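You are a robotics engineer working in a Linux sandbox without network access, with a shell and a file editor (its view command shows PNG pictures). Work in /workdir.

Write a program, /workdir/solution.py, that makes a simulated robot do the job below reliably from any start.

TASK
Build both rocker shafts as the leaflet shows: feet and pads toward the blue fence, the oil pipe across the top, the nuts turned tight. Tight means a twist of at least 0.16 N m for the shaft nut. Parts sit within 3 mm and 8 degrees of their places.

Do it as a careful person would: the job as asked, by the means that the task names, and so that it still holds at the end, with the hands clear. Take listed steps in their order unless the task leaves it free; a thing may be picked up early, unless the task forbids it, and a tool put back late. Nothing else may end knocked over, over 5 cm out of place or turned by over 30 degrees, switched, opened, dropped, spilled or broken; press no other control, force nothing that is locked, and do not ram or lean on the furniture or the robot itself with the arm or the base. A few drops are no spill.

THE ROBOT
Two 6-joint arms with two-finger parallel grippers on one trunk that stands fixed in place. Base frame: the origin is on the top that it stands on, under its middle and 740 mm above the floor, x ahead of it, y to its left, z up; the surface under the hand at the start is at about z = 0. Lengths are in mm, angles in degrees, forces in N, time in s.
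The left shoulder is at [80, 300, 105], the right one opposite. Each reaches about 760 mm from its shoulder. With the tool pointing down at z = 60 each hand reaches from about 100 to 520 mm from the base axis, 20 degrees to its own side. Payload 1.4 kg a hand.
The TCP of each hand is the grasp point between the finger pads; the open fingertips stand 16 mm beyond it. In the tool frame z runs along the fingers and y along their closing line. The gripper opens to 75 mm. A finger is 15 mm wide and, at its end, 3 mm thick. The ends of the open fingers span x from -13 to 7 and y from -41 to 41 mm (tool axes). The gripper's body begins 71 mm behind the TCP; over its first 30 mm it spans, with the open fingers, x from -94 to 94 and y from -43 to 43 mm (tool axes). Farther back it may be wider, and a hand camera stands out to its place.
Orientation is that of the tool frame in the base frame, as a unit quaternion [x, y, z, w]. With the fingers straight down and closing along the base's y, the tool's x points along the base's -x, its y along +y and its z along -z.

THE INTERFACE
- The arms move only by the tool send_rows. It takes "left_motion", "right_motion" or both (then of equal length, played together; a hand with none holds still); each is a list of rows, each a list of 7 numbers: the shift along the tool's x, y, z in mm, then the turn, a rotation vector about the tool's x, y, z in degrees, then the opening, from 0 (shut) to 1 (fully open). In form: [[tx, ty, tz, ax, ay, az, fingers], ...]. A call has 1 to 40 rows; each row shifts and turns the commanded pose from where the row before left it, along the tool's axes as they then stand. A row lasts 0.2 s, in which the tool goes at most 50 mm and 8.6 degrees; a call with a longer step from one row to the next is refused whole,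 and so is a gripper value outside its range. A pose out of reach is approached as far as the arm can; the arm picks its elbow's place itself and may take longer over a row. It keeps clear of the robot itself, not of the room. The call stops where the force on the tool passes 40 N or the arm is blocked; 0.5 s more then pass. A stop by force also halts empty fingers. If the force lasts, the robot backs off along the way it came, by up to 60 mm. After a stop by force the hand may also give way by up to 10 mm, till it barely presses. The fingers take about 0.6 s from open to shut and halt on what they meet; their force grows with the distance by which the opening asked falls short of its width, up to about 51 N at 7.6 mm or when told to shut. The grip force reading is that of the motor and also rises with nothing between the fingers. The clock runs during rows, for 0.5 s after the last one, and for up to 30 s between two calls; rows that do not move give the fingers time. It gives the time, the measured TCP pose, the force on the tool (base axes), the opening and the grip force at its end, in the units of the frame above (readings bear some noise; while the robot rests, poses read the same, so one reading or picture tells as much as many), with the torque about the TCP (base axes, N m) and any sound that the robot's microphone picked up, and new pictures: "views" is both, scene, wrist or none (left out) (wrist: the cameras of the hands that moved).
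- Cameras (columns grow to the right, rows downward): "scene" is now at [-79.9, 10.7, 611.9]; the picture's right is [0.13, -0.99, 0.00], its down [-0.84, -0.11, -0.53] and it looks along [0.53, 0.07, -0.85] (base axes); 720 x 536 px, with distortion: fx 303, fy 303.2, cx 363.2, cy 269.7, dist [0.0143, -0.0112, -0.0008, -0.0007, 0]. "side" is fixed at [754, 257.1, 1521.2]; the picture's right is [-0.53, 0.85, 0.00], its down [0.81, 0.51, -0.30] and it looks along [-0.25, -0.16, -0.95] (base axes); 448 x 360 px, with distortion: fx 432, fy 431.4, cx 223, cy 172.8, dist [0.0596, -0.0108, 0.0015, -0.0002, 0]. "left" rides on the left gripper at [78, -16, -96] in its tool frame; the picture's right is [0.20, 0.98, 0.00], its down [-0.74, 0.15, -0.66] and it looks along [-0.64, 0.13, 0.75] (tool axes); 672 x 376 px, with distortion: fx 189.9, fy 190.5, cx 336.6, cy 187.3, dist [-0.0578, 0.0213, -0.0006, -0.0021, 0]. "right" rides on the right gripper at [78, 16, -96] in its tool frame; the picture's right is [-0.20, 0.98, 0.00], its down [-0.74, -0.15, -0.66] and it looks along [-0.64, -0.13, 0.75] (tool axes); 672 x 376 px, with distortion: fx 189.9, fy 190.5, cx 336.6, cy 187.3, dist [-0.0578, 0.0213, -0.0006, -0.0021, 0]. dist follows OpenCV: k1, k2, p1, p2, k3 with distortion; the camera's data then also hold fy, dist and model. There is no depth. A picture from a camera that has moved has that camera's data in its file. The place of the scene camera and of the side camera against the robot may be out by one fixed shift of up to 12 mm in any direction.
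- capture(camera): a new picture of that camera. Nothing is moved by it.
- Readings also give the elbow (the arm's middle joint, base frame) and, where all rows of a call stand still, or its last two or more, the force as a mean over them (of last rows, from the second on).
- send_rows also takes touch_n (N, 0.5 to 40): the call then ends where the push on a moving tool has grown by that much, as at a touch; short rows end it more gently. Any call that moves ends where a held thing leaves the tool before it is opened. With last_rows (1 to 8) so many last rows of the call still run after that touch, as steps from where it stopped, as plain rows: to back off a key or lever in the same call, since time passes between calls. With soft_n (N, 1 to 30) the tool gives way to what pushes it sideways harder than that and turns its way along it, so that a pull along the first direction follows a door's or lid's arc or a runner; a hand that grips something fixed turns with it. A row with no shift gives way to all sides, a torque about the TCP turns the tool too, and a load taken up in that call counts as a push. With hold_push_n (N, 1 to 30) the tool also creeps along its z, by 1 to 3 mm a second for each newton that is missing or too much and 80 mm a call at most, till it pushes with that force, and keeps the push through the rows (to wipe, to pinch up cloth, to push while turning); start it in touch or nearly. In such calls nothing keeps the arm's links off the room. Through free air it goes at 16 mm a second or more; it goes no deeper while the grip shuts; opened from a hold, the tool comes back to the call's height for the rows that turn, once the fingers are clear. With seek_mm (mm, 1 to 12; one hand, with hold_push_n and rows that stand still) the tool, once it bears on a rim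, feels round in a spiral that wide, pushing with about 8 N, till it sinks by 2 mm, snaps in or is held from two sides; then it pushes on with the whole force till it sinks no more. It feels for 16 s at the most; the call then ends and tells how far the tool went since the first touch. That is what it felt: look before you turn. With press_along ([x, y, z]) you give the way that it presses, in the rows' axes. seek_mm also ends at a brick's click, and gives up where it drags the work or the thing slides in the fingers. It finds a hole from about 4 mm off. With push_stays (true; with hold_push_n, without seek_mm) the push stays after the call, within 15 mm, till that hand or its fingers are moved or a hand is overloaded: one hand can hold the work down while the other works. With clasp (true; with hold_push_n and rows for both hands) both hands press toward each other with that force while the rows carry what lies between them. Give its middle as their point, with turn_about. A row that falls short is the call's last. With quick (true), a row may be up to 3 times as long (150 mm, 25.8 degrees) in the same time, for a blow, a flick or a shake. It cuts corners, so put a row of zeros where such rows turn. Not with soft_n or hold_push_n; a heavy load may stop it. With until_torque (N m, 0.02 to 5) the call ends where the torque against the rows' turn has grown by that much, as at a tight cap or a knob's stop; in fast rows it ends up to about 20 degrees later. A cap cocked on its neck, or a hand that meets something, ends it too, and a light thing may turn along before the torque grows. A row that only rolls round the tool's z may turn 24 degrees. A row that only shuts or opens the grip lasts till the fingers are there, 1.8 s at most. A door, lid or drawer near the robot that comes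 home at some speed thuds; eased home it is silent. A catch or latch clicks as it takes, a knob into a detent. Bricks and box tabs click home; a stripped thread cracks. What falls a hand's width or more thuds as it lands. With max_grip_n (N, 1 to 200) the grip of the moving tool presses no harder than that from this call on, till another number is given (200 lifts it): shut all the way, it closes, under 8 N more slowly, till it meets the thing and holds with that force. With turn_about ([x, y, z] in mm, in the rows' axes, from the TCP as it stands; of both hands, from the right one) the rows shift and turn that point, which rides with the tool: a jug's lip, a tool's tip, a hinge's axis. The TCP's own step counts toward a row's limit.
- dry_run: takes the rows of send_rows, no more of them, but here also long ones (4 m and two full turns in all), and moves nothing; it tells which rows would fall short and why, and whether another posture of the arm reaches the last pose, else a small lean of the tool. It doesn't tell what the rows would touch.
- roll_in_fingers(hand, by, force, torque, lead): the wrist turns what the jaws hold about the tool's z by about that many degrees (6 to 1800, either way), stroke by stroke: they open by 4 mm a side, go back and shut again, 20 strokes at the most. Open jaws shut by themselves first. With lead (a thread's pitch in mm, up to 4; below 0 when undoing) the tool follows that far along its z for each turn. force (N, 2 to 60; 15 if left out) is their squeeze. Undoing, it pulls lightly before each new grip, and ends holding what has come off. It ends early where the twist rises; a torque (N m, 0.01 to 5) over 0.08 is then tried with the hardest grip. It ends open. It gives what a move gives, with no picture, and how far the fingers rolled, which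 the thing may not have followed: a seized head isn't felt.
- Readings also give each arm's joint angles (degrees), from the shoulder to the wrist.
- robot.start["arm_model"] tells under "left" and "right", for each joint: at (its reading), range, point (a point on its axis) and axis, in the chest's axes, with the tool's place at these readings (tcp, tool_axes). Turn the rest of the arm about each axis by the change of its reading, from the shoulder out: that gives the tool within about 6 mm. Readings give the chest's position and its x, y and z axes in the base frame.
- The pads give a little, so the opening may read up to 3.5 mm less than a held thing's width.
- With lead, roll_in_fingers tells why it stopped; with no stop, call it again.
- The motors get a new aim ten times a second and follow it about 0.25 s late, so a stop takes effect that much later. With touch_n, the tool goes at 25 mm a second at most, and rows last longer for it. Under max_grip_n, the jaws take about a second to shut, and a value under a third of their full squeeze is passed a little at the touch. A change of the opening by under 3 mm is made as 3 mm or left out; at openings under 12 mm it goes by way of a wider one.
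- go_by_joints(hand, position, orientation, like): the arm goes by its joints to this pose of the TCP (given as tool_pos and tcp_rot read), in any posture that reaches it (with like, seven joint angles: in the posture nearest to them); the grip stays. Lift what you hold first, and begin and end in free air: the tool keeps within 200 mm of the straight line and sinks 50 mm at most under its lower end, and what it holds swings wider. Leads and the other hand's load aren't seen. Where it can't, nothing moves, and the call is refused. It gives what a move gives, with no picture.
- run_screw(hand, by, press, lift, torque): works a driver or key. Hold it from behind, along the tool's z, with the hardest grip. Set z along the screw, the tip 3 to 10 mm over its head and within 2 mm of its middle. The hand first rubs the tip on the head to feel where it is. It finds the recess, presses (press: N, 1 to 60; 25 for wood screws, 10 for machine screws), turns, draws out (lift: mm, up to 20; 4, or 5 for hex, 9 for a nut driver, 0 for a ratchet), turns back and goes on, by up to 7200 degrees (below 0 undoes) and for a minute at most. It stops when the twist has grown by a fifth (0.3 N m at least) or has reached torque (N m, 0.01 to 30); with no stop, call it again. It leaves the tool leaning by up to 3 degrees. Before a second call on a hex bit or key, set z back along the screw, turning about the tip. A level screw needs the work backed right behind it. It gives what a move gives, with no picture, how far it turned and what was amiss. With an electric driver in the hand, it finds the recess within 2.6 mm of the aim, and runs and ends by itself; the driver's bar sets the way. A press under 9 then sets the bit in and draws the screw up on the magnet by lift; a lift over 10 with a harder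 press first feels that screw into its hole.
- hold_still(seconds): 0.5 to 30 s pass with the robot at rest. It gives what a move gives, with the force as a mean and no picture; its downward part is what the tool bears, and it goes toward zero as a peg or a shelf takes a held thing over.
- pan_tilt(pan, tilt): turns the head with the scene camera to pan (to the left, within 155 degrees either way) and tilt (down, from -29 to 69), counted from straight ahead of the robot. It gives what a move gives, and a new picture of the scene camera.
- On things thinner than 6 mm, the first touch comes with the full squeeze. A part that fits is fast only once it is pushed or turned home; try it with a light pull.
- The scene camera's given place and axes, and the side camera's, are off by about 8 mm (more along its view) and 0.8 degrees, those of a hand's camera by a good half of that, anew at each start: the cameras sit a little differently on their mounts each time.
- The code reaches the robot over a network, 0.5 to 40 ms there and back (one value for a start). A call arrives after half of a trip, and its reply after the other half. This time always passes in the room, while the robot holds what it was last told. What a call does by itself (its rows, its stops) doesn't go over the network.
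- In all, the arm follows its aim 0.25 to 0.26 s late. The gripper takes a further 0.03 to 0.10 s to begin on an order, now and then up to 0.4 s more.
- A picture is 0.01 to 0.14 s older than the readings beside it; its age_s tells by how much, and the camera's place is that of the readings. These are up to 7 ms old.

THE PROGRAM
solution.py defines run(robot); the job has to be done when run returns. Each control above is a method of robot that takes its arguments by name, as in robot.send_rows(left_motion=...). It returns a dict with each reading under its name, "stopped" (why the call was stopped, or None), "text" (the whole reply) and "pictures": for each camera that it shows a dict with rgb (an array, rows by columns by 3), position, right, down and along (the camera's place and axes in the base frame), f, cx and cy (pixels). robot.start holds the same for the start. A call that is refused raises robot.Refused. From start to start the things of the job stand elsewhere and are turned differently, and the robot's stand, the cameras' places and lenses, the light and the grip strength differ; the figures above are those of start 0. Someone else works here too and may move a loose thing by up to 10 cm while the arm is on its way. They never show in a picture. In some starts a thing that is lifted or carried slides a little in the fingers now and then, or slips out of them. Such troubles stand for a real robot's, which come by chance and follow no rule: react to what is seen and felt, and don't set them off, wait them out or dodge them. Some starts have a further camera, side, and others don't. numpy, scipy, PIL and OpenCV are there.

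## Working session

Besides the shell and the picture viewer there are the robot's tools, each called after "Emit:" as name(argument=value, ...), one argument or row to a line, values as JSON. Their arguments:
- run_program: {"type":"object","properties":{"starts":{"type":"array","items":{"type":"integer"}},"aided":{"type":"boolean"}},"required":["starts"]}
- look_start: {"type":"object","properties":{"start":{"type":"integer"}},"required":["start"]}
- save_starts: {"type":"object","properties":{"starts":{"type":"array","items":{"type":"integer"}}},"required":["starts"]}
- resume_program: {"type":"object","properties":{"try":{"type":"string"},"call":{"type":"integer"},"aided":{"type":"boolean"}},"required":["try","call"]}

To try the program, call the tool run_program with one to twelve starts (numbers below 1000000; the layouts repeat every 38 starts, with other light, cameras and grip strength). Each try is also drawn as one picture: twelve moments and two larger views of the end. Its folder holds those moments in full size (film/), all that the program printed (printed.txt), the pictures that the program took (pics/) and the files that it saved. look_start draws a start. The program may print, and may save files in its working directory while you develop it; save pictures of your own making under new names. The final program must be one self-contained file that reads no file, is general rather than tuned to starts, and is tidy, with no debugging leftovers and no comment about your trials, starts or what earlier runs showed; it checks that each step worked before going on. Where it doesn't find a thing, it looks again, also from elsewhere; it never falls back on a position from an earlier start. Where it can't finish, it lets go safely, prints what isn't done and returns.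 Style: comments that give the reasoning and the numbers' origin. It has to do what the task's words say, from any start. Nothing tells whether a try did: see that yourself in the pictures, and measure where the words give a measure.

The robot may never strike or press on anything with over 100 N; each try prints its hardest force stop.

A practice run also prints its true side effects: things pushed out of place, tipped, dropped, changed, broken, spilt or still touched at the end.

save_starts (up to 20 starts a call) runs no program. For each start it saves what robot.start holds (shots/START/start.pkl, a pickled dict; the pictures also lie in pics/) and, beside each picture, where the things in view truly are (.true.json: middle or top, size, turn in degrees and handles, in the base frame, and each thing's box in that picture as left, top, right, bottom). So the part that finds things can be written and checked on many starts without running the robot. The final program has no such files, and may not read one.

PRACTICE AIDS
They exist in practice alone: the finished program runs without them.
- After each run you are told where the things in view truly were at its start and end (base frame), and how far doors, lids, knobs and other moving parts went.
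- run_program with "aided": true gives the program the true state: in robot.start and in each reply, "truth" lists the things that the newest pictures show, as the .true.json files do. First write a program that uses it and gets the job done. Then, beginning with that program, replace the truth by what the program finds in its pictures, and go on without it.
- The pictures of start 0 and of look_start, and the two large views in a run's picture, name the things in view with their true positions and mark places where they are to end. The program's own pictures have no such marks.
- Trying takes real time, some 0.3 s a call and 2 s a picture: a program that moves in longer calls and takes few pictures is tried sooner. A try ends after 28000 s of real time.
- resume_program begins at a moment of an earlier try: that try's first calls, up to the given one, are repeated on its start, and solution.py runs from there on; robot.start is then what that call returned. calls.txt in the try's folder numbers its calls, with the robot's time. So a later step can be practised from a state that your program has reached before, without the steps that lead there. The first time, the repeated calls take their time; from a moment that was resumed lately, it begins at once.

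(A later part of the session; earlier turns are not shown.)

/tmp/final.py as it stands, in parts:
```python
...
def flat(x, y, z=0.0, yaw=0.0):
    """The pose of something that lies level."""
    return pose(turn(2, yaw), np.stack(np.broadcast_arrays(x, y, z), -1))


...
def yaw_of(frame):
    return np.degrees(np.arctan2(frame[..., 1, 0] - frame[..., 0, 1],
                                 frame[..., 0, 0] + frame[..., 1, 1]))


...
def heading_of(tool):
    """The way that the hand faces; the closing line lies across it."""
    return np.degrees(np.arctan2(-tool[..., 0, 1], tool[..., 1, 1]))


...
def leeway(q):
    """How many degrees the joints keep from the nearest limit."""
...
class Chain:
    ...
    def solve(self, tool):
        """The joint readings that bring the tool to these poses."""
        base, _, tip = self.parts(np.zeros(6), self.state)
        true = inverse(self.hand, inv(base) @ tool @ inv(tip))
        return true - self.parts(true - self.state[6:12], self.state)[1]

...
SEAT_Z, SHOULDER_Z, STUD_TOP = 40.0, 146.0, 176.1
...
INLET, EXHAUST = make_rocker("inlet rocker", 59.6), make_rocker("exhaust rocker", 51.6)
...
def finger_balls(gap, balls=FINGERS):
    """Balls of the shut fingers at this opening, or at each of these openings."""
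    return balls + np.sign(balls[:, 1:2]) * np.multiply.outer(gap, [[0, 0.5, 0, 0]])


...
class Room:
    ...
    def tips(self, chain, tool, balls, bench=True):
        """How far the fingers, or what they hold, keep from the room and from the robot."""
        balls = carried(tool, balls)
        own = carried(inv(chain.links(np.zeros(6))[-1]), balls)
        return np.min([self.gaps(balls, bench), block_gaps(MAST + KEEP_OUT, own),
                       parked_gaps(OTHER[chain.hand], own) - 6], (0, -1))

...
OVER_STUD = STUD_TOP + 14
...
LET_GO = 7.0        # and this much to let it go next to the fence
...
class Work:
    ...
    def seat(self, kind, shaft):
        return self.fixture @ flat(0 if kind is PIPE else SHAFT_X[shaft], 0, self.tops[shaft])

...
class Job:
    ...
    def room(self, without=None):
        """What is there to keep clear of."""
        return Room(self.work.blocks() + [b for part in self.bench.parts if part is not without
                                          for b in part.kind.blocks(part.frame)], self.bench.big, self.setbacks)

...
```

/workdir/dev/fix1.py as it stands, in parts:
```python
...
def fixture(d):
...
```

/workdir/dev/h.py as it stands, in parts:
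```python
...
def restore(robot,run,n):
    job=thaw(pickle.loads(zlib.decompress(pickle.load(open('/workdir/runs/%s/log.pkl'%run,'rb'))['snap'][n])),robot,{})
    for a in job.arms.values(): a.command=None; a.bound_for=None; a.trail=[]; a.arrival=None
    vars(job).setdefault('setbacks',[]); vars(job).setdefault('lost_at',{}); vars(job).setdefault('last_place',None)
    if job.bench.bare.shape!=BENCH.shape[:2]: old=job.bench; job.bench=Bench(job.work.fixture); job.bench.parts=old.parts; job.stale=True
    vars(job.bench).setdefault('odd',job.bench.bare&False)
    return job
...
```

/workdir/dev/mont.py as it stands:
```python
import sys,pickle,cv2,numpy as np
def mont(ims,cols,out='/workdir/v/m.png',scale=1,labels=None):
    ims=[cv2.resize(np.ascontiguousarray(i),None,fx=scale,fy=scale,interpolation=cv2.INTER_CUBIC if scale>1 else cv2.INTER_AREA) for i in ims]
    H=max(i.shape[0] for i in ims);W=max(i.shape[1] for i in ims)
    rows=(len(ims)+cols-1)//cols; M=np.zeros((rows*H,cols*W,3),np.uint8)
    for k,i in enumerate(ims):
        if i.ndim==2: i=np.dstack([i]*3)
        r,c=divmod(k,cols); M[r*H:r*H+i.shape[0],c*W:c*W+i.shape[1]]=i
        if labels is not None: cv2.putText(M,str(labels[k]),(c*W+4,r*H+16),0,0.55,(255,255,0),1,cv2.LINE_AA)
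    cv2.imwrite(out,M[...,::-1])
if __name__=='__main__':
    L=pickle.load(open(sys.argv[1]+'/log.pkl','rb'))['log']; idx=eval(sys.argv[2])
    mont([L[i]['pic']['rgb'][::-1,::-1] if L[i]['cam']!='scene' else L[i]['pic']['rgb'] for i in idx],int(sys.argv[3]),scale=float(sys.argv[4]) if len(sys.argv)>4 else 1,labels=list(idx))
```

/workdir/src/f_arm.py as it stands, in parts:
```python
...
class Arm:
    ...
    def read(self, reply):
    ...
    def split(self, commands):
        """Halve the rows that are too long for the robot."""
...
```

```bash
cd /workdir/dev; export OMP_NUM_THREADS=1; cat > t40.py <<'EOF'
from lib import *
exec(compile(open('h.py').read(),'h.py','exec'))
for run_,n in (('036_start189',197),):
    j=restore(None,run_,n)
    print('fixture',j.work.fixture[:3,3],yaw_of(j.work.fixture),'setbacks',[(h,t[:3,3]) for h,t in j.setbacks])
    print([(p.kind.name,p.frame[:2,3].round()) for p in j.bench.parts])
    kind=INLET; seat=j.work.seat(kind,0); room=j.room()
    heights = np.r_[np.arange(OVER_STUD - seat[2, 3], 0, -4.0), 0]
    for arm in j.arms.values():
      chain=arm.chain
      for (i, yaw), (k, hold) in product(enumerate(kind.turns), enumerate(kind.holds)):
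        tools = seat @ flat(0, 0, heights, yaw) @ hold.tool
        q=chain.solve(tools); lw=leeway(q)
        if hold.pitch<20 or not lw.max()>-5: continue
        bulk=room.bulk(chain,q); tips=room.tips(chain,tools,finger_balls(hold.width+LET_GO),bench=False)
        if lw.min()>-5: print(arm.hand,k,'pitch',hold.pitch,'head %.0f'%heading_of(tools[0]),'awk',hold.awkward,'lw %.1f'%lw.min(),'bulk',bulk[::4].round(),'tips',tips[::4].round(),q[0])
    print(heights[::4], SHOULDER_Z-25-seat[2,3])
EOF
python t40.py
```

```text
fixture [359.9 250.7   0. ] -89.5812141794779 setbacks [('left', array([105. ,  -1.2,  66.3]))]
[('pipe', array([538., 237.])), ('washer', array([ 457., -116.])), ('washer', array([456., -53.])), ('inlet rocker', array([434., 528.])), ('inlet rocker', array([268., 470.])), ('exhaust rocker', array([344., 519.])), ('nut', array([129., 618.])), ('exhaust rocker', array([468., 601.])), ('sleeve', array([344.,  67.])), ('sleeve', array([517.,  21.])), ('pedestal', array([108., -13.])), ('nut', array([221., 179.])), ('pedestal', array([332., -90.]))]
left 47 pitch 40 head -65 awk 2.5 lw -4.0 bulk [93. 79. 65. 52. 40. 28. 15.  3. -3.] tips [24. 15. 14.  6.  5.  4.  3.  3.  2.] [16.   7.8 79.8 92.  39.2 77.8]
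left 48 pitch 45 head -65 awk 2.5 lw -3.1 bulk [92. 78. 64. 53. 41. 30. 19.  8. -1.] tips [24. 15. 14.  6.  5.  5.  5.  5.  5.] [18.6  7.2 82.2 91.1 44.4 80.4]
left 49 pitch 48 head -65 awk 2.5 lw -2.8 bulk [90. 77. 64. 53. 42. 32. 21. 11.  2.] tips [24. 15. 14.  6.  5.  5.  5.  5.  5.] [20.   7.  83.6 90.8 47.5 82. ]
left 55 pitch 30 head 65 awk 2.5 lw -3.6 bulk [ 64.  50.  36.  24.  15.  11.  11.  -4. -11.] tips [24. 15. 14.  7.  4.  2.  1. -1. -2.] [ -5.5   8.8  76.2  91.6 -28.1 -68.3]
left 56 pitch 35 head 65 awk 2.5 lw -1.7 bulk [ 55.  41.  28.  18.  12.  12.   8.   1. -11.] tips [24. 15. 14.  6.  5.  3.  2.  1.  0.] [ -8.1   7.2  79.3  89.7 -33.3 -70.2]
left 57 pitch 40 head 65 awk 2.5 lw 0.2 bulk [46. 32. 21. 14. 12. 10.  9.  3. -3.] tips [24. 15. 14.  6.  5.  4.  3.  3.  2.] [-10.7   5.8  82.2  87.8 -38.5 -72.1]
left 58 pitch 45 head 65 awk 2.5 lw 1.8 bulk [36. 24. 16. 13. 12.  9.  9.  8. -1.] tips [24. 15. 14.  6.  5.  5.  5.  5.  5.] [-13.2   4.8  85.1  86.2 -43.8 -74.2]
left 59 pitch 48 head 65 awk 2.5 lw 2.7 bulk [31. 20. 14. 13. 10. 10. 10. 10.  2.] tips [24. 15. 14.  6.  5.  5.  5.  5.  5.] [-14.7   4.3  86.8  85.3 -47.  -75.4]
[124.1 108.1  92.1  76.1  60.1  44.1  28.1  12.1   0. ] 55.0
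```

```bash
cd /workdir; sed -n 95,254p src/a_geometry.py; cat src/i_moves.py
```

```text
    return turn(2, heading) @ turn(1, 180.0 - np.asarray(pitch))


def heading_of(tool):
    """The way that the hand faces; the closing line lies across it."""
    return np.degrees(np.arctan2(-tool[..., 0, 1], tool[..., 1, 1]))


def between(a, b, steps):
    """Poses on the straight way from a (left out) to b."""
    t = np.arange(1, steps + 1)[:, None] / steps
    swing = Rotation.from_rotvec(t * rotvec(a[:3, :3].T @ b[:3, :3]), degrees=True)
    return pose(a[:3, :3] @ swing.as_matrix(), a[:3, 3] + t * (b[:3, 3] - a[:3, 3]))


# ----------------------------------------------------------------------------
# The arm's kinematics, with the lengths that robot.start["arm_model"] gives.
# Joints: base yaw, shoulder, elbow, wrist pitch, wrist yaw, roll; the same signs for both arms.
# ----------------------------------------------------------------------------
SIDE = {"left": 1, "right": -1}
OTHER = {"left": "right", "right": "left"}
BASE = {hand: np.array([60.0, 300.0 * side, 0.0]) for hand, side in SIDE.items()}
SHOULDER = (20.0, 105.0)            # out from the base axis, and up
UPPER_ARM, FOREARM, WRIST = 264.0, 252.2, 74.0
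FOREARM_CRANK = 13.76               # the forearm's line against the elbow's reading
TCP_FROM_WRIST = np.array([43.95, 0.0, 166.3])   # the fingers stand off the roll axis
JOINT_LOW = np.array([-148.0, -88, 2, -88, -88, -118])
JOINT_HIGH = np.array([148.0, 118, 175, 88, 88, 118])


def links(hand, q):
    """The shoulder, elbow and wrist points and the tool's pose for joint angles q[..., 6]."""
    q = np.asarray(q, float)
    yaw = turn(2, q[..., 0])

    def along(angle, length):
        return (yaw @ turn(1, angle))[..., 2] * length

    shoulder = BASE[hand] + yaw @ np.array([SHOULDER[0], 0, SHOULDER[1]])
    elbow = shoulder + along(q[..., 1], UPPER_ARM)
    wrist = elbow + along(q[..., 1] + q[..., 2] - FOREARM_CRANK, FOREARM)
    pitch = q[..., 1:4].sum(-1)
    pivot = wrist + along(pitch, WRIST)
    rot = yaw @ turn(1, pitch) @ turn(0, q[..., 4]) @ turn(2, q[..., 5])
    return shoulder, elbow, wrist, pivot, pose(rot, pivot + rot @ TCP_FROM_WRIST)


def forward(hand, q):
    return links(hand, q)[-1]


def inverse(hand, tool):
    """Joint angles for tool poses; out of reach the elbow comes out stretched."""
    rot = tool[..., :3, :3]
    pivot = tool[..., :3, 3] - rot @ TCP_FROM_WRIST - BASE[hand]
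    yaw = np.degrees(np.arctan2(pivot[..., 1], pivot[..., 0]))
    local = turn(2, -yaw) @ rot
    pitch = np.degrees(np.arctan2(local[..., 0, 2], local[..., 2, 2])) % 360
    side = -np.degrees(np.arcsin(np.clip(local[..., 1, 2], -1, 1)))
    roll = np.degrees(np.arctan2(local[..., 1, 0], local[..., 1, 1]))
    radius = np.hypot(pivot[..., 0], pivot[..., 1])
    out = radius - SHOULDER[0] - WRIST * np.sin(np.radians(pitch))
    up = pivot[..., 2] - SHOULDER[1] - WRIST * np.cos(np.radians(pitch))
    cosine = (out ** 2 + up ** 2 - UPPER_ARM ** 2 - FOREARM ** 2) / (2 * UPPER_ARM * FOREARM)
    bend = np.arccos(np.clip(cosine, -1, 1))
    lean = np.degrees(np.arctan2(out, up)
                      - np.arctan2(FOREARM * np.sin(bend), UPPER_ARM + FOREARM * np.cos(bend)))
    elbow = np.degrees(bend) + FOREARM_CRANK
    return np.stack([yaw, lean, elbow, pitch - lean - elbow, side, roll], -1)


def leeway(q):
    """How many degrees the joints keep from the nearest limit."""
    angles = np.radians([q[..., 1], q[..., 1] + q[..., 2] - FOREARM_CRANK, q[..., 1:4].sum(-1)])
    radius = SHOULDER[0] + np.tensordot([UPPER_ARM, FOREARM, WRIST], np.sin(angles), 1)
    # A stretched elbow and a wrist over the base axis are singular, so they count as limits. So does
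    # the fold of elbow and wrist from which dry_run tells that the arm would meet itself.
    return np.min([np.minimum(q - JOINT_LOW, JOINT_HIGH - q).min(-1), q[..., 2] - FOREARM_CRANK - 12,
                   (radius - 50) / 4, 167 - q[..., 2] - q[..., 3] / 2], 0)


def gravity_levers(hand, q):
    """What gravity does at each joint, from rough link weights (in kg m)."""
    q = np.asarray(q, float)
    shoulder, elbow, wrist, pivot, tool = links(hand, q)
    yaw = turn(2, q[..., 0])
    across = yaw[..., 1]
    grip = pivot + tool[..., :3, :3] @ np.array([5.0, 0, 70])
    masses = [(1.4, (shoulder + elbow) / 2), (1.0, (elbow + wrist) / 2), (0.4, wrist),
              (0.4, pivot), (0.7, grip)]
    joints = [(shoulder, across, 0), (elbow, across, 1), (wrist, across, 3),
              (pivot, (yaw @ turn(1, q[..., 1:4].sum(-1)))[..., 0], 4), (pivot, tool[..., :3, 2], 4)]
    out = [sum(m * (np.cross(at - point, [0, 0, -1]) * axis).sum(-1) for m, at in masses[first:])
           for point, axis, first in joints]
    return np.stack([0 * out[0]] + out, -1) / 1000


# Roughly how many mm the fingertips travel for a degree of each joint.
JOINT_TRAVEL = np.array([7.0, 8, 7, 4.5, 3.2, 1.5])


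class Chain:
    """Where an arm truly is for given joint readings: a Kalman filter fed by its own camera.

    The state is the base's error (6), the joints' offsets (6), their give under gravity (6), a
    shift of the tool (3) and a local rest (6) that fades as the arm moves on. The spreads are
    those of fits to many views of the fixture; the wrist's offsets are by far the largest.
    """
    SPREAD = np.array([12, 12, 6, 0.6, 0.6, 2, 0.1, 0.3, 0.3, 3, 2, 4, 0.01, 0.2, 0.2, 2, 2, 2,
                       2, 1, 4, 0.6, 0.6, 0.6, 0.15, 0.15, 0.15])
    GIVE = np.array([0, 0.35, 0.2, 3, 4, 0])     # degrees per kg m
    LOCAL = slice(21, 27)

    def __init__(self, hand):
        self.hand = hand
        self.state, self.covariance = np.zeros(len(self.SPREAD)), np.diag(self.SPREAD ** 2)

    def parts(self, q, state):
        """The base's correction, the joints' errors and the tool's correction."""
        base = pose(at=BASE[self.hand]) @ nudge(state[..., :6]) @ pose(at=-BASE[self.hand])
        errors = state[..., 6:12] + (self.GIVE + state[..., 12:18]) * gravity_levers(self.hand, q)
        return base, errors, pose(at=state[..., 18:21]) @ nudge(state[..., self.LOCAL])

    def links(self, q):
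        """The links in the arm's own frame, and that frame."""
        base, errors, tip = self.parts(q, self.state)
        *points, tool = links(self.hand, q + errors)
        return (*points, tool @ tip, base)

    def tool(self, q, state=None):
        base, errors, tip = self.parts(q, self.state if state is None else state)
        return base @ forward(self.hand, q + errors) @ tip

    def solve(self, tool):
        """The joint readings that bring the tool to these poses."""
        base, _, tip = self.parts(np.zeros(6), self.state)
        true = inverse(self.hand, inv(base) @ tool @ inv(tip))
        return true - self.parts(true - self.state[6:12], self.state)[1]

    def slopes(self, q):
        return six(inv(self.tool(q)) @ self.tool(q, self.state + 0.01 * np.eye(len(self.state)))).T / 0.01

    def doubt(self, q):
        """The covariance of the tool's pose, as a nudge."""
        slopes = self.slopes(q)
        return slopes @ self.covariance @ slopes.T

    def learn(self, q, found, covariance):
        """Take in a picture's verdict: the tool's nudge and the covariance that is left of doubt."""
        doubt = self.doubt(q)
        gain = self.covariance @ self.slopes(q).T @ inv(doubt)
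        self.state = self.state + gain @ found
        self.covariance = self.covariance - gain @ (doubt - covariance) @ gain.T

    def moved(self, distance):
        keep = np.ones(len(self.state))
        keep[self.LOCAL] = np.exp(-distance / 200)
        self.state = self.state * keep
        self.covariance = (self.covariance * np.outer(keep, keep)
                           + np.diag((1 - keep ** 2) * self.SPREAD ** 2))


# ----------------------------------------------------------------------------
# What a hand does with a part.
# ----------------------------------------------------------------------------
TIGHT = 0.16        # N m, as asked; twice that is applied, since the reading is a rough one
THREAD_PITCH = 1.75     # an M12 thread: the nut is 19 mm across its flats
NUT_HOME = 5.0      # a nut that stops higher than this over the pipe is merely stuck

# The bores have only half a millimetre of play, less than the arm can aim. So a part comes down
# tilted and a little off, is swept across till its low rim catches the shaft, which centres it,
# and is then righted. Columns: height over the shaft's rim, shift toward the hand, tilt (near
# side low), shift to the left, roll (left side low), swing about the shaft.
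ROUND_ENTRY = [(3, 2.5, 7, 0, 0, 0), (-5, 2.5, 7, 0, 0, 0), (-7, -4, 7, 0, 0, 0), (-14, -2, 0, 0, 0, 0),
               (-20, 0, 0, 0, 0, 0)]
ENTRIES = {
    # The foot passes the fence by under a millimetre, so this sweep runs along the fence.
    PEDESTAL: [(6, 3, -1, 0, 0, 0), (-4, 3, -1, 0, 0, 0), (-6, 0, -1, 2, 4, 0), (-7, -2, 0, 2, 5, 0),
               (-8, -2, 0, -4, 5, 0), (-14, -1, 0, -2, 0, 0), (-20, 0, 0, 0, 0, 0)],
    # The near eye goes on first, then the far one is swung across its stud.
    PIPE: [(3, 2, 4, 0, 0, 0), (-4, 2, 4, 0, 0, 0), (-5, -3, 4, 0, 0, 0), (-8, -1, 3, 0, 3, 1.2),
           (-11, 0, 0.5, 0, 3, 1.2), (-12, 0, 0, 0, 3, -1.2), (-15, 0, 0, 0, 0, -0.5), (-19, 0, 0, 0, 0, 0)],
    NUT: [(3, 2, 8, 0, 0, 0), (-4, 2, 8, 0, 0, 0), (-5, -3, 8, 0, 0, 0), (-8, -1.5, 0, 0, 0, 0),
          (-10, 0, 0, 0, 0, 0)]}
ROCKING = [(-5, 0), (0, 3), (4, 0), (0, -3), (0, 0)]    # tilt and roll


class Hand(Arm):
    """An arm with its load: kind is the part that it holds, hold the tool's pose in that part's frame."""

    def __init__(self, robot, hand):
        super().__init__(robot, hand)
        self.kind, self.hold, self.width = None, None, 0.0
        self.source, self.first_hold = None, None       # where the load lay, and how it was taken

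    @property
    def part(self):
        return self.tool @ inv(self.hold)

    def load_balls(self):
        return None if self.kind is None else carried(inv(self.hold), self.kind.balls)

    def grips(self):
        """The pads give a little, so the opening reads up to 3.5 mm under the part's width."""
        return self.width - 5 < self.gap < self.width + 3.5

    def see_load(self, view, spread, blockers=()):
        """Correct the hold by a picture. The pads leave the part free along and about the heading's
        level and upright axes only, and a loose fit would lock on the wrong rim; hence the spreads."""
        kind = self.kind
        middle = flat(0, 0, kind.middle, heading_of(self.hold))
        # The top of a short upright tube is seen too flat to tell its tilt; it hangs straight anyway.
        give, tilts = (0.3, (0,)) if kind in (SLEEVE, NUT) else (1.5, (-20, -10, 0, 10, 20))

        def fit_from(sunk, tilt, spread):
            camera = inv(self.hold @ self.mount) @ middle @ nudge((0, 0, -sunk, 0, tilt, 0))
            return Fit(view, kind.shape, lambda x: camera @ nudge(x) @ inv(middle),
                       np.multiply(spread, [1, 0.3, 1.5, 0.3, give, 2]), blockers)

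        fit = fit_from(0, 0, spread).search(((1.5, 1000, 0.8),)).refine(CLOSE_WIDTHS)
        # It may have slid in the fingers; that has to be plain to be believed.
        depth = kind.discs[:, 3].max() - lowest(self.hold, FINGERS)
        loose = max((fit_from(sunk, tilt, 1.5).refine(CLOSE_WIDTHS[:3]) for sunk in np.arange(-2.5, depth + 3, 2.5)
                     for tilt in tilts), key=Fit.evidence).refine(CLOSE_WIDTHS[2:])
        note("  load", fit.x, fit.support, fit.evidence(), "slid", six(inv(fit.frame_of(fit.x) @ middle) @ loose.frame_of(loose.x) @ middle), loose.support, loose.evidence(), fit=fit)
        if loose.evidence() > 1.2 * fit.evidence() + 1.5:
            fit = loose
        if fit.support < 0.45:
            raise Trouble("the %s doesn't sit in the fingers as it should" % kind.name)
        self.hold = inv(self.mount @ fit.frame_of(fit.x))
        # Held by its last few millimetres, or far from the planned lean, it had better be taken anew.
        if (lowest(self.hold, FINGERS) > lowest(self.first_hold, FINGERS) + 7
                or lean_of(self.hold @ inv(self.first_hold)) > 12):
            raise Trouble("the %s has slid in the fingers" % kind.name)

    def reach_for(self, part, tool_at, gap, room):
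        """Bring the open fingers round a loose part, to tool_at(its pose); gives that pose. The part
        is looked at twice on the way, as it may have been moved."""
        kind, frame = part.kind, part.frame
        upright = lean_of(frame) < 1
        self.go_to(hover(tool_at(frame)), room)
        self.grip(gap)
        for near in (False, True):
            view = self.look()
            spread, turned = (1.5, 2) if near else (6, 12 if kind is NUT else 6)
            fit = self.sight(view, kind.shape, frame, (spread, spread, turned if kind.period or not upright else 1e-3),
                             search=CLOSE_SEARCH if near else ((3, 3000, 1.2), (1.5, 1500, 0.4)))
            # From near by, the top is seen too flat to tell its colour.
            doubt = upright and not near and colour_doubt(
                Part(kind, view.frame @ fit.frame_of(fit.x), part.trust), view, against_bench(view))
            note("  see", kind.name, fit.x, fit.support, "colour", doubt, fit=fit)
            if fit.support < (FOUND if upright and not near else 0.4) or doubt > 0.35:
                raise Trouble("the %s isn't where it was" % kind.name)
            frame = self.learn(fit)
            target = tool_at(frame)
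            if not near:
                self.glide(hover(target, 24), hover(target, 2))
            if self.tool[2, 3] > target[2, 3] + (7 if near else 16):
                raise Trouble("the fingers met something beside the %s" % kind.name)
            self.settle(target, 1.5 if self.tool[2, 3] > target[2, 3] - 1 else 1.0)
        note("  grasp off", six(inv(target) @ self.tool))
        return frame

    def pick_up(self, kind, hold, width=None):
        """Shut the fingers and lift; with no width, any that they meet will do."""
        self.grip(0)
        note("  gap", self.gap)
        self.hold, self.width = hold, width or max(self.gap + 1, 8)
        if not self.grips():
            raise Trouble("the fingers missed the %s" % kind.name)
        self.kind, self.source, self.first_hold = kind, self.part, hold
        self.glide(shifted(self.tool, (0, 0, 12)), hover(self.tool), slack=15)

    def take(self, part, turn_by, hold, room):
        frame = self.reach_for(Part(part.kind, part.frame @ flat(0, 0, 0, turn_by), part.trust), hold.at,
                               min(FULL_GAP, hold.width + SPARE), room)
        # The closing fingers push the part to the middle between them.
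        grasp = inv(frame) @ self.tool
        self.pick_up(part.kind, grasp @ pose(at=(0, (inv(grasp) @ hold.middle)[1], 0)), hold.width)
        self.see_load(self.look(), 1.5)

    def shift(self, part, pinches, k, goal, room):
        """Move a part on the bench by a rough hold; gives the pose in which it should lie then."""
        self.reach_for(part, lambda frame: frame @ pinches.tools[k], pinches.gaps[k], room)
        self.pick_up(part.kind, pinches.held[k])
        return self.set_down(goal, room, pinches.gaps[k] - self.width)

    def drag(self, part, tool, way, room):
        """Drag a part over the bench with the shut fingers; gives the pose in which it should lie then."""
        frame = self.reach_for(part, lambda frame: frame @ tool, 0, room)
        # The arm is soft: aiming 20 mm too low makes a push of a few newtons.
        pressed = shifted(self.tool, (0, 0, -20))
        self.glide(pressed, shifted(pressed, way), stride=5)
        note("  dragged", self.tool[:3, 3] - pressed[:3, 3], self.force)
        self.rest_command()
        self.glide(shifted(self.tool, (0, 0, 15)), hover(self.tool), slack=15)
        return shifted(frame, 0.8 * way)

    def let_go(self, spare):
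        """The arm is eased first: opened under load, it would spring on against the work."""
        self.rest_command()
        self.kind = None
        self.grip(min(FULL_GAP, self.width + spare))

    def set_down(self, frame, room, spare=SPARE):
        """Put the load down; gives its pose as it is let go."""
        target = frame @ self.hold
        # Let go leaning by 20 degrees, any part still falls upright.
        self.go_to(hover(target), room, self.load_balls(), 20)
        self.glide(hover(target, 24), shifted(target, (0, 0, 7)), slack=20)
        if frame is self.source:    # that may be on the rack, whose ridges are only 10 mm wide
            self.settle(shifted(target, (0, 0, 5)), 1.0)
        self.glide(shifted(target, (0, 0, -3)), stride=5, slack=20)
        lies = self.part
        note("  set down", six(inv(frame) @ lies))
        if lies[2, 3] > frame[2, 3] + 12 and frame is not self.source:
            raise Trouble("something is in the way on the bench")
        self.let_go(spare)
        self.glide(hover(self.tool), stride=12, slack=30)
        return lies

    def aim(self, work):
        """One picture gives the load's place in the hand and the hand's place at the fixture."""
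        view = self.look()
        self.see_load(view, 1, work.blockers(self.part))
        work.sight(self, view)

    def thread(self, work, seat, drop, room):
        """Put the load on its shaft or stud, lower it to drop over its seat and let it go."""
        kind = self.kind
        on_stud = kind in (PIPE, NUT)
        rim = STUD_TOP if on_stud else SHOULDER_Z
        heading = heading_of(inv(work.fixture) @ seat @ self.hold)
        x = (inv(work.fixture) @ seat)[0, 3]
        if kind is PIPE:
            heading = 180 * round(heading / 180)
            x = SHAFT_X[heading != 0]
        axis = work.fixture @ flat(x, 0, 0, 90 if kind is PEDESTAL else heading)
        level = shifted(seat, (0, 0, -seat[2, 3]))

        def at(z, back=0, tilt=0, side=0, roll=0, swing=0):
            return (axis @ pose(turn(2, swing) @ turn(1, -tilt) @ turn(0, -roll), (-back, side, z))
                    @ inv(axis) @ level @ self.hold)

        def height():
            return self.part[2, 3]

        self.go_to(at(OVER_STUD, 0, 3), room, self.load_balls())
        self.aim(work)
        ready = (STUD_TOP + 5, 1.5, 3) if on_stud else (SHOULDER_Z + 12, 1.5, 2)
        lead = np.zeros(3)      # against a drift on the way down: the bore clears the stud by only 4 mm
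        for _ in range(4):
            self.settle(shifted(at(STUD_TOP + 8, 0, 3), lead), 1.5)
            if on_stud:
                break
            self.glide(shifted(at(STUD_TOP - 6, 0, 2), lead), at(*ready), stride=6)
            if height() < STUD_TOP - 6:
                break
            note("  on stud", six(inv(level) @ self.part))
            lead += (level - self.part)[:3, 3] * (0.5, 0.5, 0)
            self.glide(shifted(at(STUD_TOP + 8, 0, 3), lead))
        else:
            raise Trouble("the %s didn't go over the stud" % kind.name)
        entry = np.array(ENTRIES.get(kind, ROUND_ENTRY), float) + (rim, 0, 0, 0, 0, 0)
        # Should it miss, the next tries go a little to either side.
        for back, side in ((0, 0), (0, 0), (0, 1.5), (0, -1.5), (1.5, 0), (-1.5, 0)):
            self.aim(work)
            self.settle(at(*ready, side), 1.0)
            self.glide(*[at(*step) for step in entry + (0, back, 0, side, 0, 0)], stride=4)
            note("  entry", six(inv(level) @ self.part), self.force)
            if not on_stud and rim - 12 < height() < rim - 3:     # it is on, but cocked: rock it free
                self.glide(*[at(rim - 18, 0, tilt, 0, roll) for tilt, roll in ROCKING], stride=8)
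                note("  rocked", six(inv(level) @ self.part), self.force)
            if height() < rim - (9 if kind.period in (180, 360) else 3.5):
                break
            self.glide(at(rim + 4), at(*ready), stride=6)
        else:
            raise Trouble("the %s doesn't go on" % kind.name)
        last = seat[2, 3] + drop
        if kind is not NUT:
            for z in np.linspace(height(), last, int(max(0, height() - last) / 30) + 2)[1:]:
                self.glide(at(z))
                note("  down", z, six(inv(level) @ self.part), self.force)
                if height() > z + 8:
                    break       # the hand holds it against the shaft; let go, it slides freely
        self.let_go(LET_GO)
        self.glide(above(at(last), OVER_STUD - last), stride=14, slack=15)

    def push(self, work, tool, start, gap, airspace):
        """Push a part on its shaft with the fingertips, from the pose start to a little beyond tool."""
        way = tool[:3, 3] - start[:3, 3]
        self.grip(PASSING_GAP)
        self.go_to(stand_off(start), airspace)
        work.sight(self, self.look())
        self.glide(start)
        self.settle(start, 1.2)
        self.grip(gap)
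        self.glide(shifted(tool, 4 * way / norm(way)), stride=4)
        note("  push", 180 - lean_of(tool), six(inv(tool) @ self.tool), self.force)
        self.glide(start, stand_off(start))

    def see_nut(self, work, frame, spread):
        """The pose of a nut on its stud, from about this one; spread is that of its height."""
        off = work.measure(self, Part(NUT, frame), spread, 0.35)    # the fingers hide much of it
        if off is None:
            raise Trouble("the nut isn't on its stud")
        return frame @ flat(0, 0, *off[2:])

    def tighten(self, work, seat, hold, headings, room):
        """Run a nut down in strokes and turn it tight. Gives the twist.

        The wrist can't point straight down at this height, so the whole hand swings round the stud.
        """
        start, end = headings
        self.width, friction = hold.width, 0.15

        def at(z, heading):
            return seat @ flat(0, 0, z - seat[2, 3], heading) @ hold.tool

        def heading():
            return wrap(heading_of(inv(seat) @ self.tool) - 90) + 90

        def swing(z, to, **options):
            return self.glide(*[at(z, h) for h in np.linspace(
                heading(), to, int(abs(to - heading()) / 10) + 2)[1:]], **options)

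        def close_on(z, to):
            swing(z, to, stride=45)
            self.settle(at(z, to), 2, 2)
            self.grip(0)
            if not self.grips():
                raise Trouble("the fingers missed the nut")

        self.grip(hold.width + NUT_SPARE)
        self.go_to(at(OVER_STUD, start), room)
        nut = self.see_nut(work, shifted(seat, (0, 0, 8)), 5)
        self.glide(at(nut[2, 3], start))
        for stroke in range(70):
            # A free nut is turned square by the closing fingers, so any heading will do for it.
            close_on(nut[2, 3], start)
            met = swing(nut[2, 3] - 1.5, end, stride=45, until_torque=0.22)
            note("  stroke", stroke, heading(), self.torque, met, self.gap)
            friction = friction if met else self.torque[2]
            self.let_go(NUT_SPARE)
            nut = shifted(nut, (0, 0, -THREAD_PITCH * (start - heading()) / 360))
            if met or stroke % 4 == 0:
                nut = self.see_nut(work, nut, 2)
            if not met or nut[2, 3] > seat[2, 3] + NUT_HOME:
                continue
            # That stop lets the arm spring back, which may loosen the nut. So the last bit is done
            # slowly, from a fresh grip on the flats, and the arm is only eased after it.
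            close_on(nut[2, 3], start + 10 - (start + 10 - yaw_of(inv(seat) @ nut)) % 60)
            for by in (2, 3.5, 5, 6.5, 8, 10, 12):
                swing(nut[2, 3], max(heading() - by, end - 10), stride=6)
                twist = self.torque[2] - friction
                note("  tight", by, heading(), self.torque, self.gap)
                if twist > 2 * TIGHT:
                    break
            self.let_go(NUT_SPARE)
            if twist > 2 * TIGHT:
                self.glide(at(OVER_STUD, heading()), stride=12)
                return twist
        raise Trouble("the nut doesn't come home")
```

```bash
cd /workdir; cat src/f_arm.py
```

```text
# ----------------------------------------------------------------------------
# One arm: moves that allow for its joints' friction, and pictures that correct its readings.
# ----------------------------------------------------------------------------
class Trouble(Exception):
    """A step didn't work out; the caller looks again and tries anew."""


FULL_GAP = 75.0
SLACK = 4.0         # a lean of the tool that does no harm in close work
BACKLASH = np.array([0.2, 0.04, 0.03, 0.04, 0.05, 0.03])    # degrees each way, seen in pictures


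class Arm:
    def __init__(self, robot, hand):
        self.robot, self.hand, self.chain = robot, hand, Chain(hand)
        self.sample_view = View(robot.start["pictures"][hand])
        self.mount, _ = fit_mount(self.sample_view, hand, robot.start[hand + "_finger_gap"])
        self.sample_view.cover_gripper(self.mount, FULL_GAP)
        self.opening = FULL_GAP
        self.arrival = None     # the posture in free air from which the present close work began
        self.bound_for = None   # the posture for which it last set out
        self.trail = []         # and the way that it took
        self.play, self.motors = np.zeros(6), None
        self.read(robot.start)
        self.command = None     # the commanded joints; unknown at first and after a stop

    def read(self, reply):
        rot = Rotation.from_quat(reply[self.hand + "_tcp_rot"]).as_matrix()
        motors = inverse(self.hand, pose(rot, reply[self.hand + "_tool_pos"]))
        if self.motors is not None:
            self.play = np.clip(self.play + motors - self.motors, -BACKLASH, BACKLASH)
            self.chain.moved(norm((motors - self.motors) * JOINT_TRAVEL))
        self.motors, self.q = motors, motors - self.play
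        self.gap = reply[self.hand + "_finger_gap"]
        self.force = np.array(reply[self.hand + "_wrist_force"])   # dev
        self.torque = np.array(reply[self.hand + "_wrist_torque"])

    @property
    def tool(self):
        return self.chain.tool(self.q)

    def lag(self, q, way):
        """By how much the joints trail their command (degrees) when they have moved this way.

        It is friction, which grows with a joint's load, and a little sag; fitted to many stops.
        """
        levers = gravity_levers(self.hand, q)
        return (way * ([0.38, 0.45, 0.55, 0.62, 0.5, 0.65] + np.abs(levers) * [0, 0.95, 1.05, 0, 5, 0])
                - levers * [0, 0.35, 0.5, 2, 10, 0])

    def rest_command(self):
        """Rows count from the commanded pose, which can't be read: set it to where the arm is."""
        tool = forward(self.hand, np.clip(self.motors, JOINT_LOW + 1, JOINT_HIGH - 1))
        like = [*self.motors[:2], 0.0, *self.motors[2:]]
        self.command = inverse(self.hand, tool)
        try:
            self.read(self.robot.go_by_joints(
                hand=self.hand, position=tool[:3, 3].tolist(), like=[float(a) for a in like],
                orientation=Rotation.from_matrix(tool[:3, :3]).as_quat().tolist()))
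        except self.robot.Refused:
            pass    # the command stays, and after a stop that is close to the arm's pose anyway

    def send(self, commands, **options):
        """One row for each set of commanded joints. Tells whether a stop asked for has ended it."""
        commands = self.split(np.clip(commands, JOINT_LOW + 0.1, JOINT_HIGH - 0.1))
        poses = forward(self.hand, np.vstack([self.command, commands]))
        rows = np.c_[six(inv(poses[:-1]) @ poses[1:]), np.full(len(commands), self.opening / FULL_GAP)]
        for k in range(0, len(rows), 40):
            reply = self.robot.send_rows(**{self.hand + "_motion": rows[k:k + 40].tolist()}, **options)
            self.read(reply)
            if reply["stopped"]:
                self.rest_command()
                if options.keys() & {"touch_n", "until_torque"}:
                    return True
                raise Trouble("the %s arm was stopped: %s" % (self.hand, reply["stopped"]))
            for words, what in (("out of reach", "fell short"), ("leant on", "touched something")):
                if words in reply["text"]:
                    self.rest_command()
                    raise Trouble("the %s arm %s" % (self.hand, what))
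        self.command = commands[-1]
        return False

    def follow(self, postures, stride, rest=3, **options):
        """Go through closely spaced postures at stride mm a row, easing in and out, and rest.

        Each joint's command leads by its lag. A joint that goes on the way it came keeps the lag
        that it has, for the first degrees.
        """
        if self.command is None:
            self.rest_command()
        postures = np.vstack([self.q, postures])
        moves = six(inv(forward(self.hand, postures[:-1])) @ forward(self.hand, postures[1:]))
        # A row may turn 8.6 degrees and go 50 mm, so a degree counts like 6 mm.
        way = np.r_[0, np.cumsum(np.maximum(norm(moves[:, :3], axis=1), 6 * norm(moves[:, 3:], axis=1)))]
        count = int(way[-1] / stride) + 2
        speeds = np.minimum(1, np.minimum(np.arange(count) + 1, count - np.arange(count)) / 2.2)
        marks = np.cumsum(speeds) / speeds.sum() * way[-1]
        stations = np.array([np.interp(marks, way, joint) for joint in postures.T]).T
        lag = self.command - self.motors
        came = np.sign(lag) * (np.abs(lag) > 0.5 * np.abs(self.lag(self.q, np.sign(lag))))
        extra = np.clip(lag - self.lag(self.q, came), -0.5, 0.5)
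        at, command, commands = self.q.copy(), self.command.copy(), []
        for station in stations:
            moving = np.abs(station - at) * JOINT_TRAVEL > 0.4
            going = np.sign(station - at)
            extra = extra * np.where(moving, (going == came) * np.exp(-np.abs(station - at) / 12), 1)
            command = np.where(moving, station + going * BACKLASH + self.lag(station, going) + extra, command)
            at = np.where(moving, station, at)
            commands.append(command)
        return self.send(commands + [command] * rest, **options)

    def split(self, commands):
        """Halve the rows that are too long for the robot."""
        commands = np.vstack([self.command, commands])
        while True:
            poses = forward(self.hand, commands)
            moves = six(inv(poses[:-1]) @ poses[1:])
            long = np.flatnonzero((norm(moves[:, :3], axis=1) > 49) | (norm(moves[:, 3:], axis=1) > 8.5))
            if not len(long):
                return commands[1:]
            commands = np.insert(commands, long + 1, (commands[long] + commands[long + 1]) / 2, 0)

    def travel(self, goal, room, balls=None, stride=40):
        """Go to the posture goal by a clear way."""
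        fingers, self.bound_for = finger_balls(self.gap), goal
        every = fingers if balls is None else np.vstack([fingers, balls])
        for margin in (25, 12):
            way = find_way(room, self.chain, self.q, goal, every, margin)
            if way is not None:
                self.trail = way
                return self.go_through(way[1:], stride)
        if goal is not PARKING[self.hand] or not self.trail:
            raise Trouble("no clear way for the %s arm" % self.hand)
        # Boxed in: back the way it came, and anew from there.
        back, self.trail = self.trail[::-1], []
        self.go_through(back, stride)
        self.travel(goal, room, balls, stride)

    def go_through(self, postures, stride=40):
        self.arrival = None
        self.follow(np.vstack([joint_line(a, b, 8)[1:] for a, b in zip([self.q, *postures], postures)]), stride)
        self.arrival = postures[-1]

    def go_to(self, tool, room, balls=None, slack=SLACK):
        self.travel(self.postures(tool[None], slack)[0], room, balls)

    def back_out(self):
        """Leave close work the way it was begun, upward first."""
        if self.arrival is not None:
            there, tool = self.arrival, self.chain.tool(self.arrival)
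            with suppress(Trouble):
                self.glide(shifted(self.tool, (0, 0, np.clip(tool[2, 3] - self.tool[2, 3], 0, 20))), tool, slack=30)
                return
            self.go_through([there], 10)

    def balls(self):
        """The gripper's body and the links, in the base frame."""
        return carried(self.chain.links(self.q)[-1], arm_balls(self.chain, self.q[None])[0])

    def postures(self, tools, slack):
        """The joint angles for these true poses. Where one is out of reach, the tool leans by up to slack."""
        postures, least = self.chain.solve(tools), min(0.5, leeway(self.q))
        axes = turn(2, postures[-1, 0]).T
        for lean in np.linspace(0, slack, 16)[1:]:
            for swing in Rotation.from_rotvec(lean * np.vstack([axes, -axes]), degrees=True).as_matrix():
                out = leeway(postures) < least
                if not out.any():
                    return postures
                postures[out] = self.chain.solve(pose(swing @ tools[out, :3, :3], tools[out, :3, 3]))
        raise Trouble("the %s arm can't reach there" % self.hand)

    def glide(self, *tools, stride=8, slack=SLACK, **options):
        """Go through these true poses in straight lines."""
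        poses = [self.tool]
        for tool in tools:
            poses += list(between(poses[-1], tool, int(norm(six(inv(poses[-1]) @ tool)) / 3) + 1))
        return self.follow(self.postures(np.array(poses[1:]), slack), stride, **options)

    def settle(self, tool, within=1.5, tries=4):
        """Nudge the joints through their friction till the tool is at this pose. In free air only.

        The shoulder and the elbow stick and slip in jumps of 3 mm or so; what is left after them
        is taken out by the wrist, at the price of a slight tilt.
        """
        for _ in range(tries):
            off = tool[:3, 3] - self.tool[:3, 3]
            if norm(off * (1, 1, 0.6)) < within:
                break
            need = self.chain.solve(tool) - self.q
            need[:3] *= np.abs(need[:3]) > (0.25, 0.35, 0.35)
            slopes = (self.chain.tool(self.q + np.eye(6)) - self.tool)[:, :3, 3].T
            left, wrist = (off - slopes @ need) * (1, 1, 0.3), slopes[:, 3:5] * np.c_[[1, 1, 0.3]]
            need[3:5] += np.linalg.solve(wrist.T @ wrist + np.eye(2), wrist.T @ left)
            way = np.sign(need)
            # A joint that turns back is asked a little too little, so that it doesn't overshoot.
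            lead = way * np.maximum((self.command - self.motors) * way, 0.8 * self.lag(self.q, way) * way)
            self.send([np.where(np.abs(need) * JOINT_TRAVEL > 0.35,
                                self.q + need + way * BACKLASH + lead,
                                self.motors + 0.8 * (self.command - self.motors))] * 3)

    def grip(self, opening, **options):
        if self.command is None:
            self.rest_command()
        self.opening = opening
        self.send(np.array([self.command] * 2), **options)

    def look(self):
        """A picture of the hand camera, placed by what is known of the arm so far."""
        view = View(self.robot.capture(camera=self.hand)["pictures"][self.hand])
        view.cover_gripper(self.mount, self.gap)
        view.frame = self.tool @ self.mount
        return view

    def sight(self, view, shape, frame, free=(1e-3, 1e-3, 1e-3), blockers=(), search=None):
        """Fit a shape that lies at about frame, with this spread of x, y and yaw."""
        tool, prior = self.tool, np.zeros((9, 9))
        prior[:6, :6], prior[6:, 6:] = self.chain.doubt(self.q), np.diag(np.square(free))
        fit = Fit(view, shape, lambda x: inv(tool @ nudge(x[..., :6]) @ self.mount)
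                  @ slid(frame, x[..., 6], x[..., 7], x[..., 8]), prior, blockers)
        if search:
            fit.search(search)
        return fit.refine()

    def learn(self, fit):
        """Correct the arm by a fit from sight; gives the shape's pose."""
        self.chain.learn(self.q, fit.x[:6], fit.covariance()[:6, :6])
        fit.view.frame = self.tool @ self.mount
        return fit.view.frame @ fit.frame_of(fit.x)
```

```bash
cd /workdir/dev; export OMP_NUM_THREADS=1; cat > t41.py <<'EOF'
from lib import *
import glob
exec(compile(open('h.py').read(),'h.py','exec'))
J=[]
for d in sorted(glob.glob('../runs/03[0-6]_*')):
    try:
        L=pickle.load(open(d+'/log.pkl','rb')); n=sorted(L['snap'])
        if len(n)<3 or n[0]>100: continue
        j=restore(None,d.split('/')[-1],n[min(4,len(n)-1)])
    except Exception as e: print(d,e); continue
    J.append((d.split('/')[-1],j.work.fixture,{h:a.chain.state.copy() for h,a in j.arms.items()}))
pickle.dump(J,open('jobs.pkl','wb'))
for d,f,s in J: print(d,int(d.split('start')[1])%38,f[:2,3],round(yaw_of(f)),s['left'][9:12],s['left'][15:17],s['right'][9:12],s['right'][15:17])
EOF
python t41.py | sort -k2n
```

```text
030_start115 1 [350.5  45.7] -89 [ 1.5 -1.2  2.3] [-0.3 -1.4] [-4.9 -0.8  2.4] [ 1.8 -0.9]
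036_start191 1 [363.3  52. ] -91 [ 1.5 -1.1  2.4] [-0.8 -1.3] [-4.4 -0.8  2.4] [-0.6  0.2]
036_start194 4 [355.3 153.9] -89 [ 0.1  1.2 -1.6] [-0.6  0. ] [-2.2  1.9  2.8] [-0.3  0.2]
030_start119 5 [352.2 154.5] -89 [-0.3  0.8  0.4] [-1.3 -1.6] [-0.6  1.8 -3.2] [-0.8  0.7]
033_start158 6 [368.5  59.3] -89 [-0.8  1.  -4.7] [-0.6  0.1] [-1.6  0.5 -0.4] [-1.1 -1.8]
033_start159 7 [327.5 107.7] -90 [ 0.5  1.2 -1.4] [ 0.5 -0.5] [-2.   1.2  3.5] [-0.6 -3. ]
036_start198 8 [361.7 146.9] -90 [-0.2 -1.8  2.5] [-1.9 -0.6] [ 1.2 -1.2 -2.9] [-1.8 -1.4]
033_start162 10 [305.5   1.6] -90 [-5.1 -1.2 -2. ] [-2.  -2.5] [-2.8 -0.8  2.8] [0.5 0.5]
033_start163 11 [439.8 346.2] -135 [-2.4  0.  -2.3] [0.4 2.4] [-4.2  1.1  1.5] [-0.3 -0.2]
036_start201 11 [450.  329.6] -135 [-2.2  0.1 -2.2] [0.  1.4] [-3.9  1.   1.4] [-0.   1.1]
033_start164 12 [353.6 140.2] -89 [ 4.5  0.5 -1. ] [-0.   1.5] [-0.1 -1.9 -2.8] [-3.8  0.1]
033_start165 13 [373.2 149.4] -90 [ 0.2 -2.6 -1.8] [-0.8  0.3] [-1.2  0.6  0.6] [-1.  -1.2]
030_start128 14 [363.5 257. ] -90 [ 7.9  1.1 -0.8] [1.4 1.7] [-1.  -0.5  2.1] [-1.2  0.2]
036_start204 14 [353.  256.4] -90 [ 7.8  1.1 -0.5] [-1.3  0.9] [-0.8 -0.6  2.9] [-0.1  1. ]
033_start167 15 [318.6  82.5] -90 [-0.2 -0.9 -5.5] [1.2 0. ] [-0.9  0.   7.4] [ 0.2 -1.8]
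033_start168 16 [366.2  60.6] -90 [-0.6 -0.1 -0.1] [0.2 0.5] [ 1.7 -0.9 -1.7] [0.8 1.6]
030_start131 17 [378.8 138.3] -135 [ 0.1 -2.6  1.3] [0.5 3.7] [-0.9  2.2  4.9] [0.3 0.6]
036_start207 17 [380.9 126.7] -135 [-0.1 -2.5  1.8] [0.5 1.1] [-0.7  1.9  4.5] [-1.7 -0.4]
030_start133 19 [444.5 206.2] -135 [3.7 0.9 1. ] [-3.6 -1.3] [ 4.8  0.9 -1.7] [-0.3  0.4]
036_start209 19 [432.2 201.6] -136 [3.8 0.8 0.5] [-0.5 -0.1] [ 5.1  0.9 -1.9] [-0.2 -0.1]
035_start173 21 [371.5  41.5] -90 [ 2.6 -0.3  1.4] [-1.  -1.4] [-0.9  0.9 -0.5] [-0.4  0. ]
036_start213 23 [ 347.4 -142.6] -91 [-3.5  1.5 -0.8] [-1.6  0.4] [ 3.6 -1.2  3.6] [-0.1 -0.5]
035_start176 24 [361.  149.1] -90 [-0.3 -3.3  0.7] [0.4 1.8] [ 1.2  2.8 -0.5] [1.3 0.8]
035_start177 25 [372.1  40.7] -90 [ 1.1  4.8 -1.1] [0.5 0.2] [3.8 1.5 1. ] [ 1.8 -0.9]
035_start178 26 [313.  101.5] -90 [ 3.2 -0.6 -1. ] [-0.3  0.5] [ 2.7 -2.2 -0.9] [-1.2  0.9]
035_start180 28 [361.5 101.7] -90 [0.7 1.4 1.6] [-0.7 -0.2] [-0.5 -0.8 -0.3] [ 2.5 -0.6]
030_start143 29 [ 356.1 -254.2] -91 [ 2.3 -1.7 -4.7] [-1.5  0.6] [-0.3  1.   1.3] [0.1 0.8]
036_start219 29 [ 365.2 -252. ] -90 [ 2.8 -1.6 -4.7] [0.5 0.2] [-0.4  0.8  1.1] [-0.6  0.7]
035_start182 30 [367.8 -58.3] -90 [-1.6  0.7 -1. ] [-0.6 -0.1] [0.7 0.7 2.9] [-0.2 -0.3]
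035_start183 31 [353.1 155.3] -90 [ 4.2  0.8 -1. ] [-0.3 -1. ] [0.5 2.2 0.6] [-0.1  0.3]
035_start184 32 [370.7  44.6] -90 [-1.1  1.5  0.5] [-0.4 -0.7] [-3.8  0.8 -1.1] [ 1.5 -0.4]
035_start185 33 [366.8  -2.5] -90 [2.9 0.6 1.1] [0.6 1.2] [-1.4 -0.4  1.4] [0.8 0.4]
035_start186 34 [349.4  50.2] -90 [-1.3  2.2  1.7] [-1.5 -0.7] [3.3 0.5 5. ] [ 0.4 -1.2]
035_start187 35 [372.4  -6.3] -90 [ 1.  0. -2.] [-0.7  0.1] [-0.1  0.5 -0.8] [ 0.5 -1. ]
035_start188 36 [355.8  -4.7] -89 [-1.   2.2 -2.1] [-1.1  0.4] [ 0.  -0.2  3. ] [ 0.8 -0. ]
036_start189 37 [359.9 250.7] -90 [-6.8  0.   0.1] [-3.  -0.2] [-2.  -0.1  3.2] [-0.7 -0.5]
```

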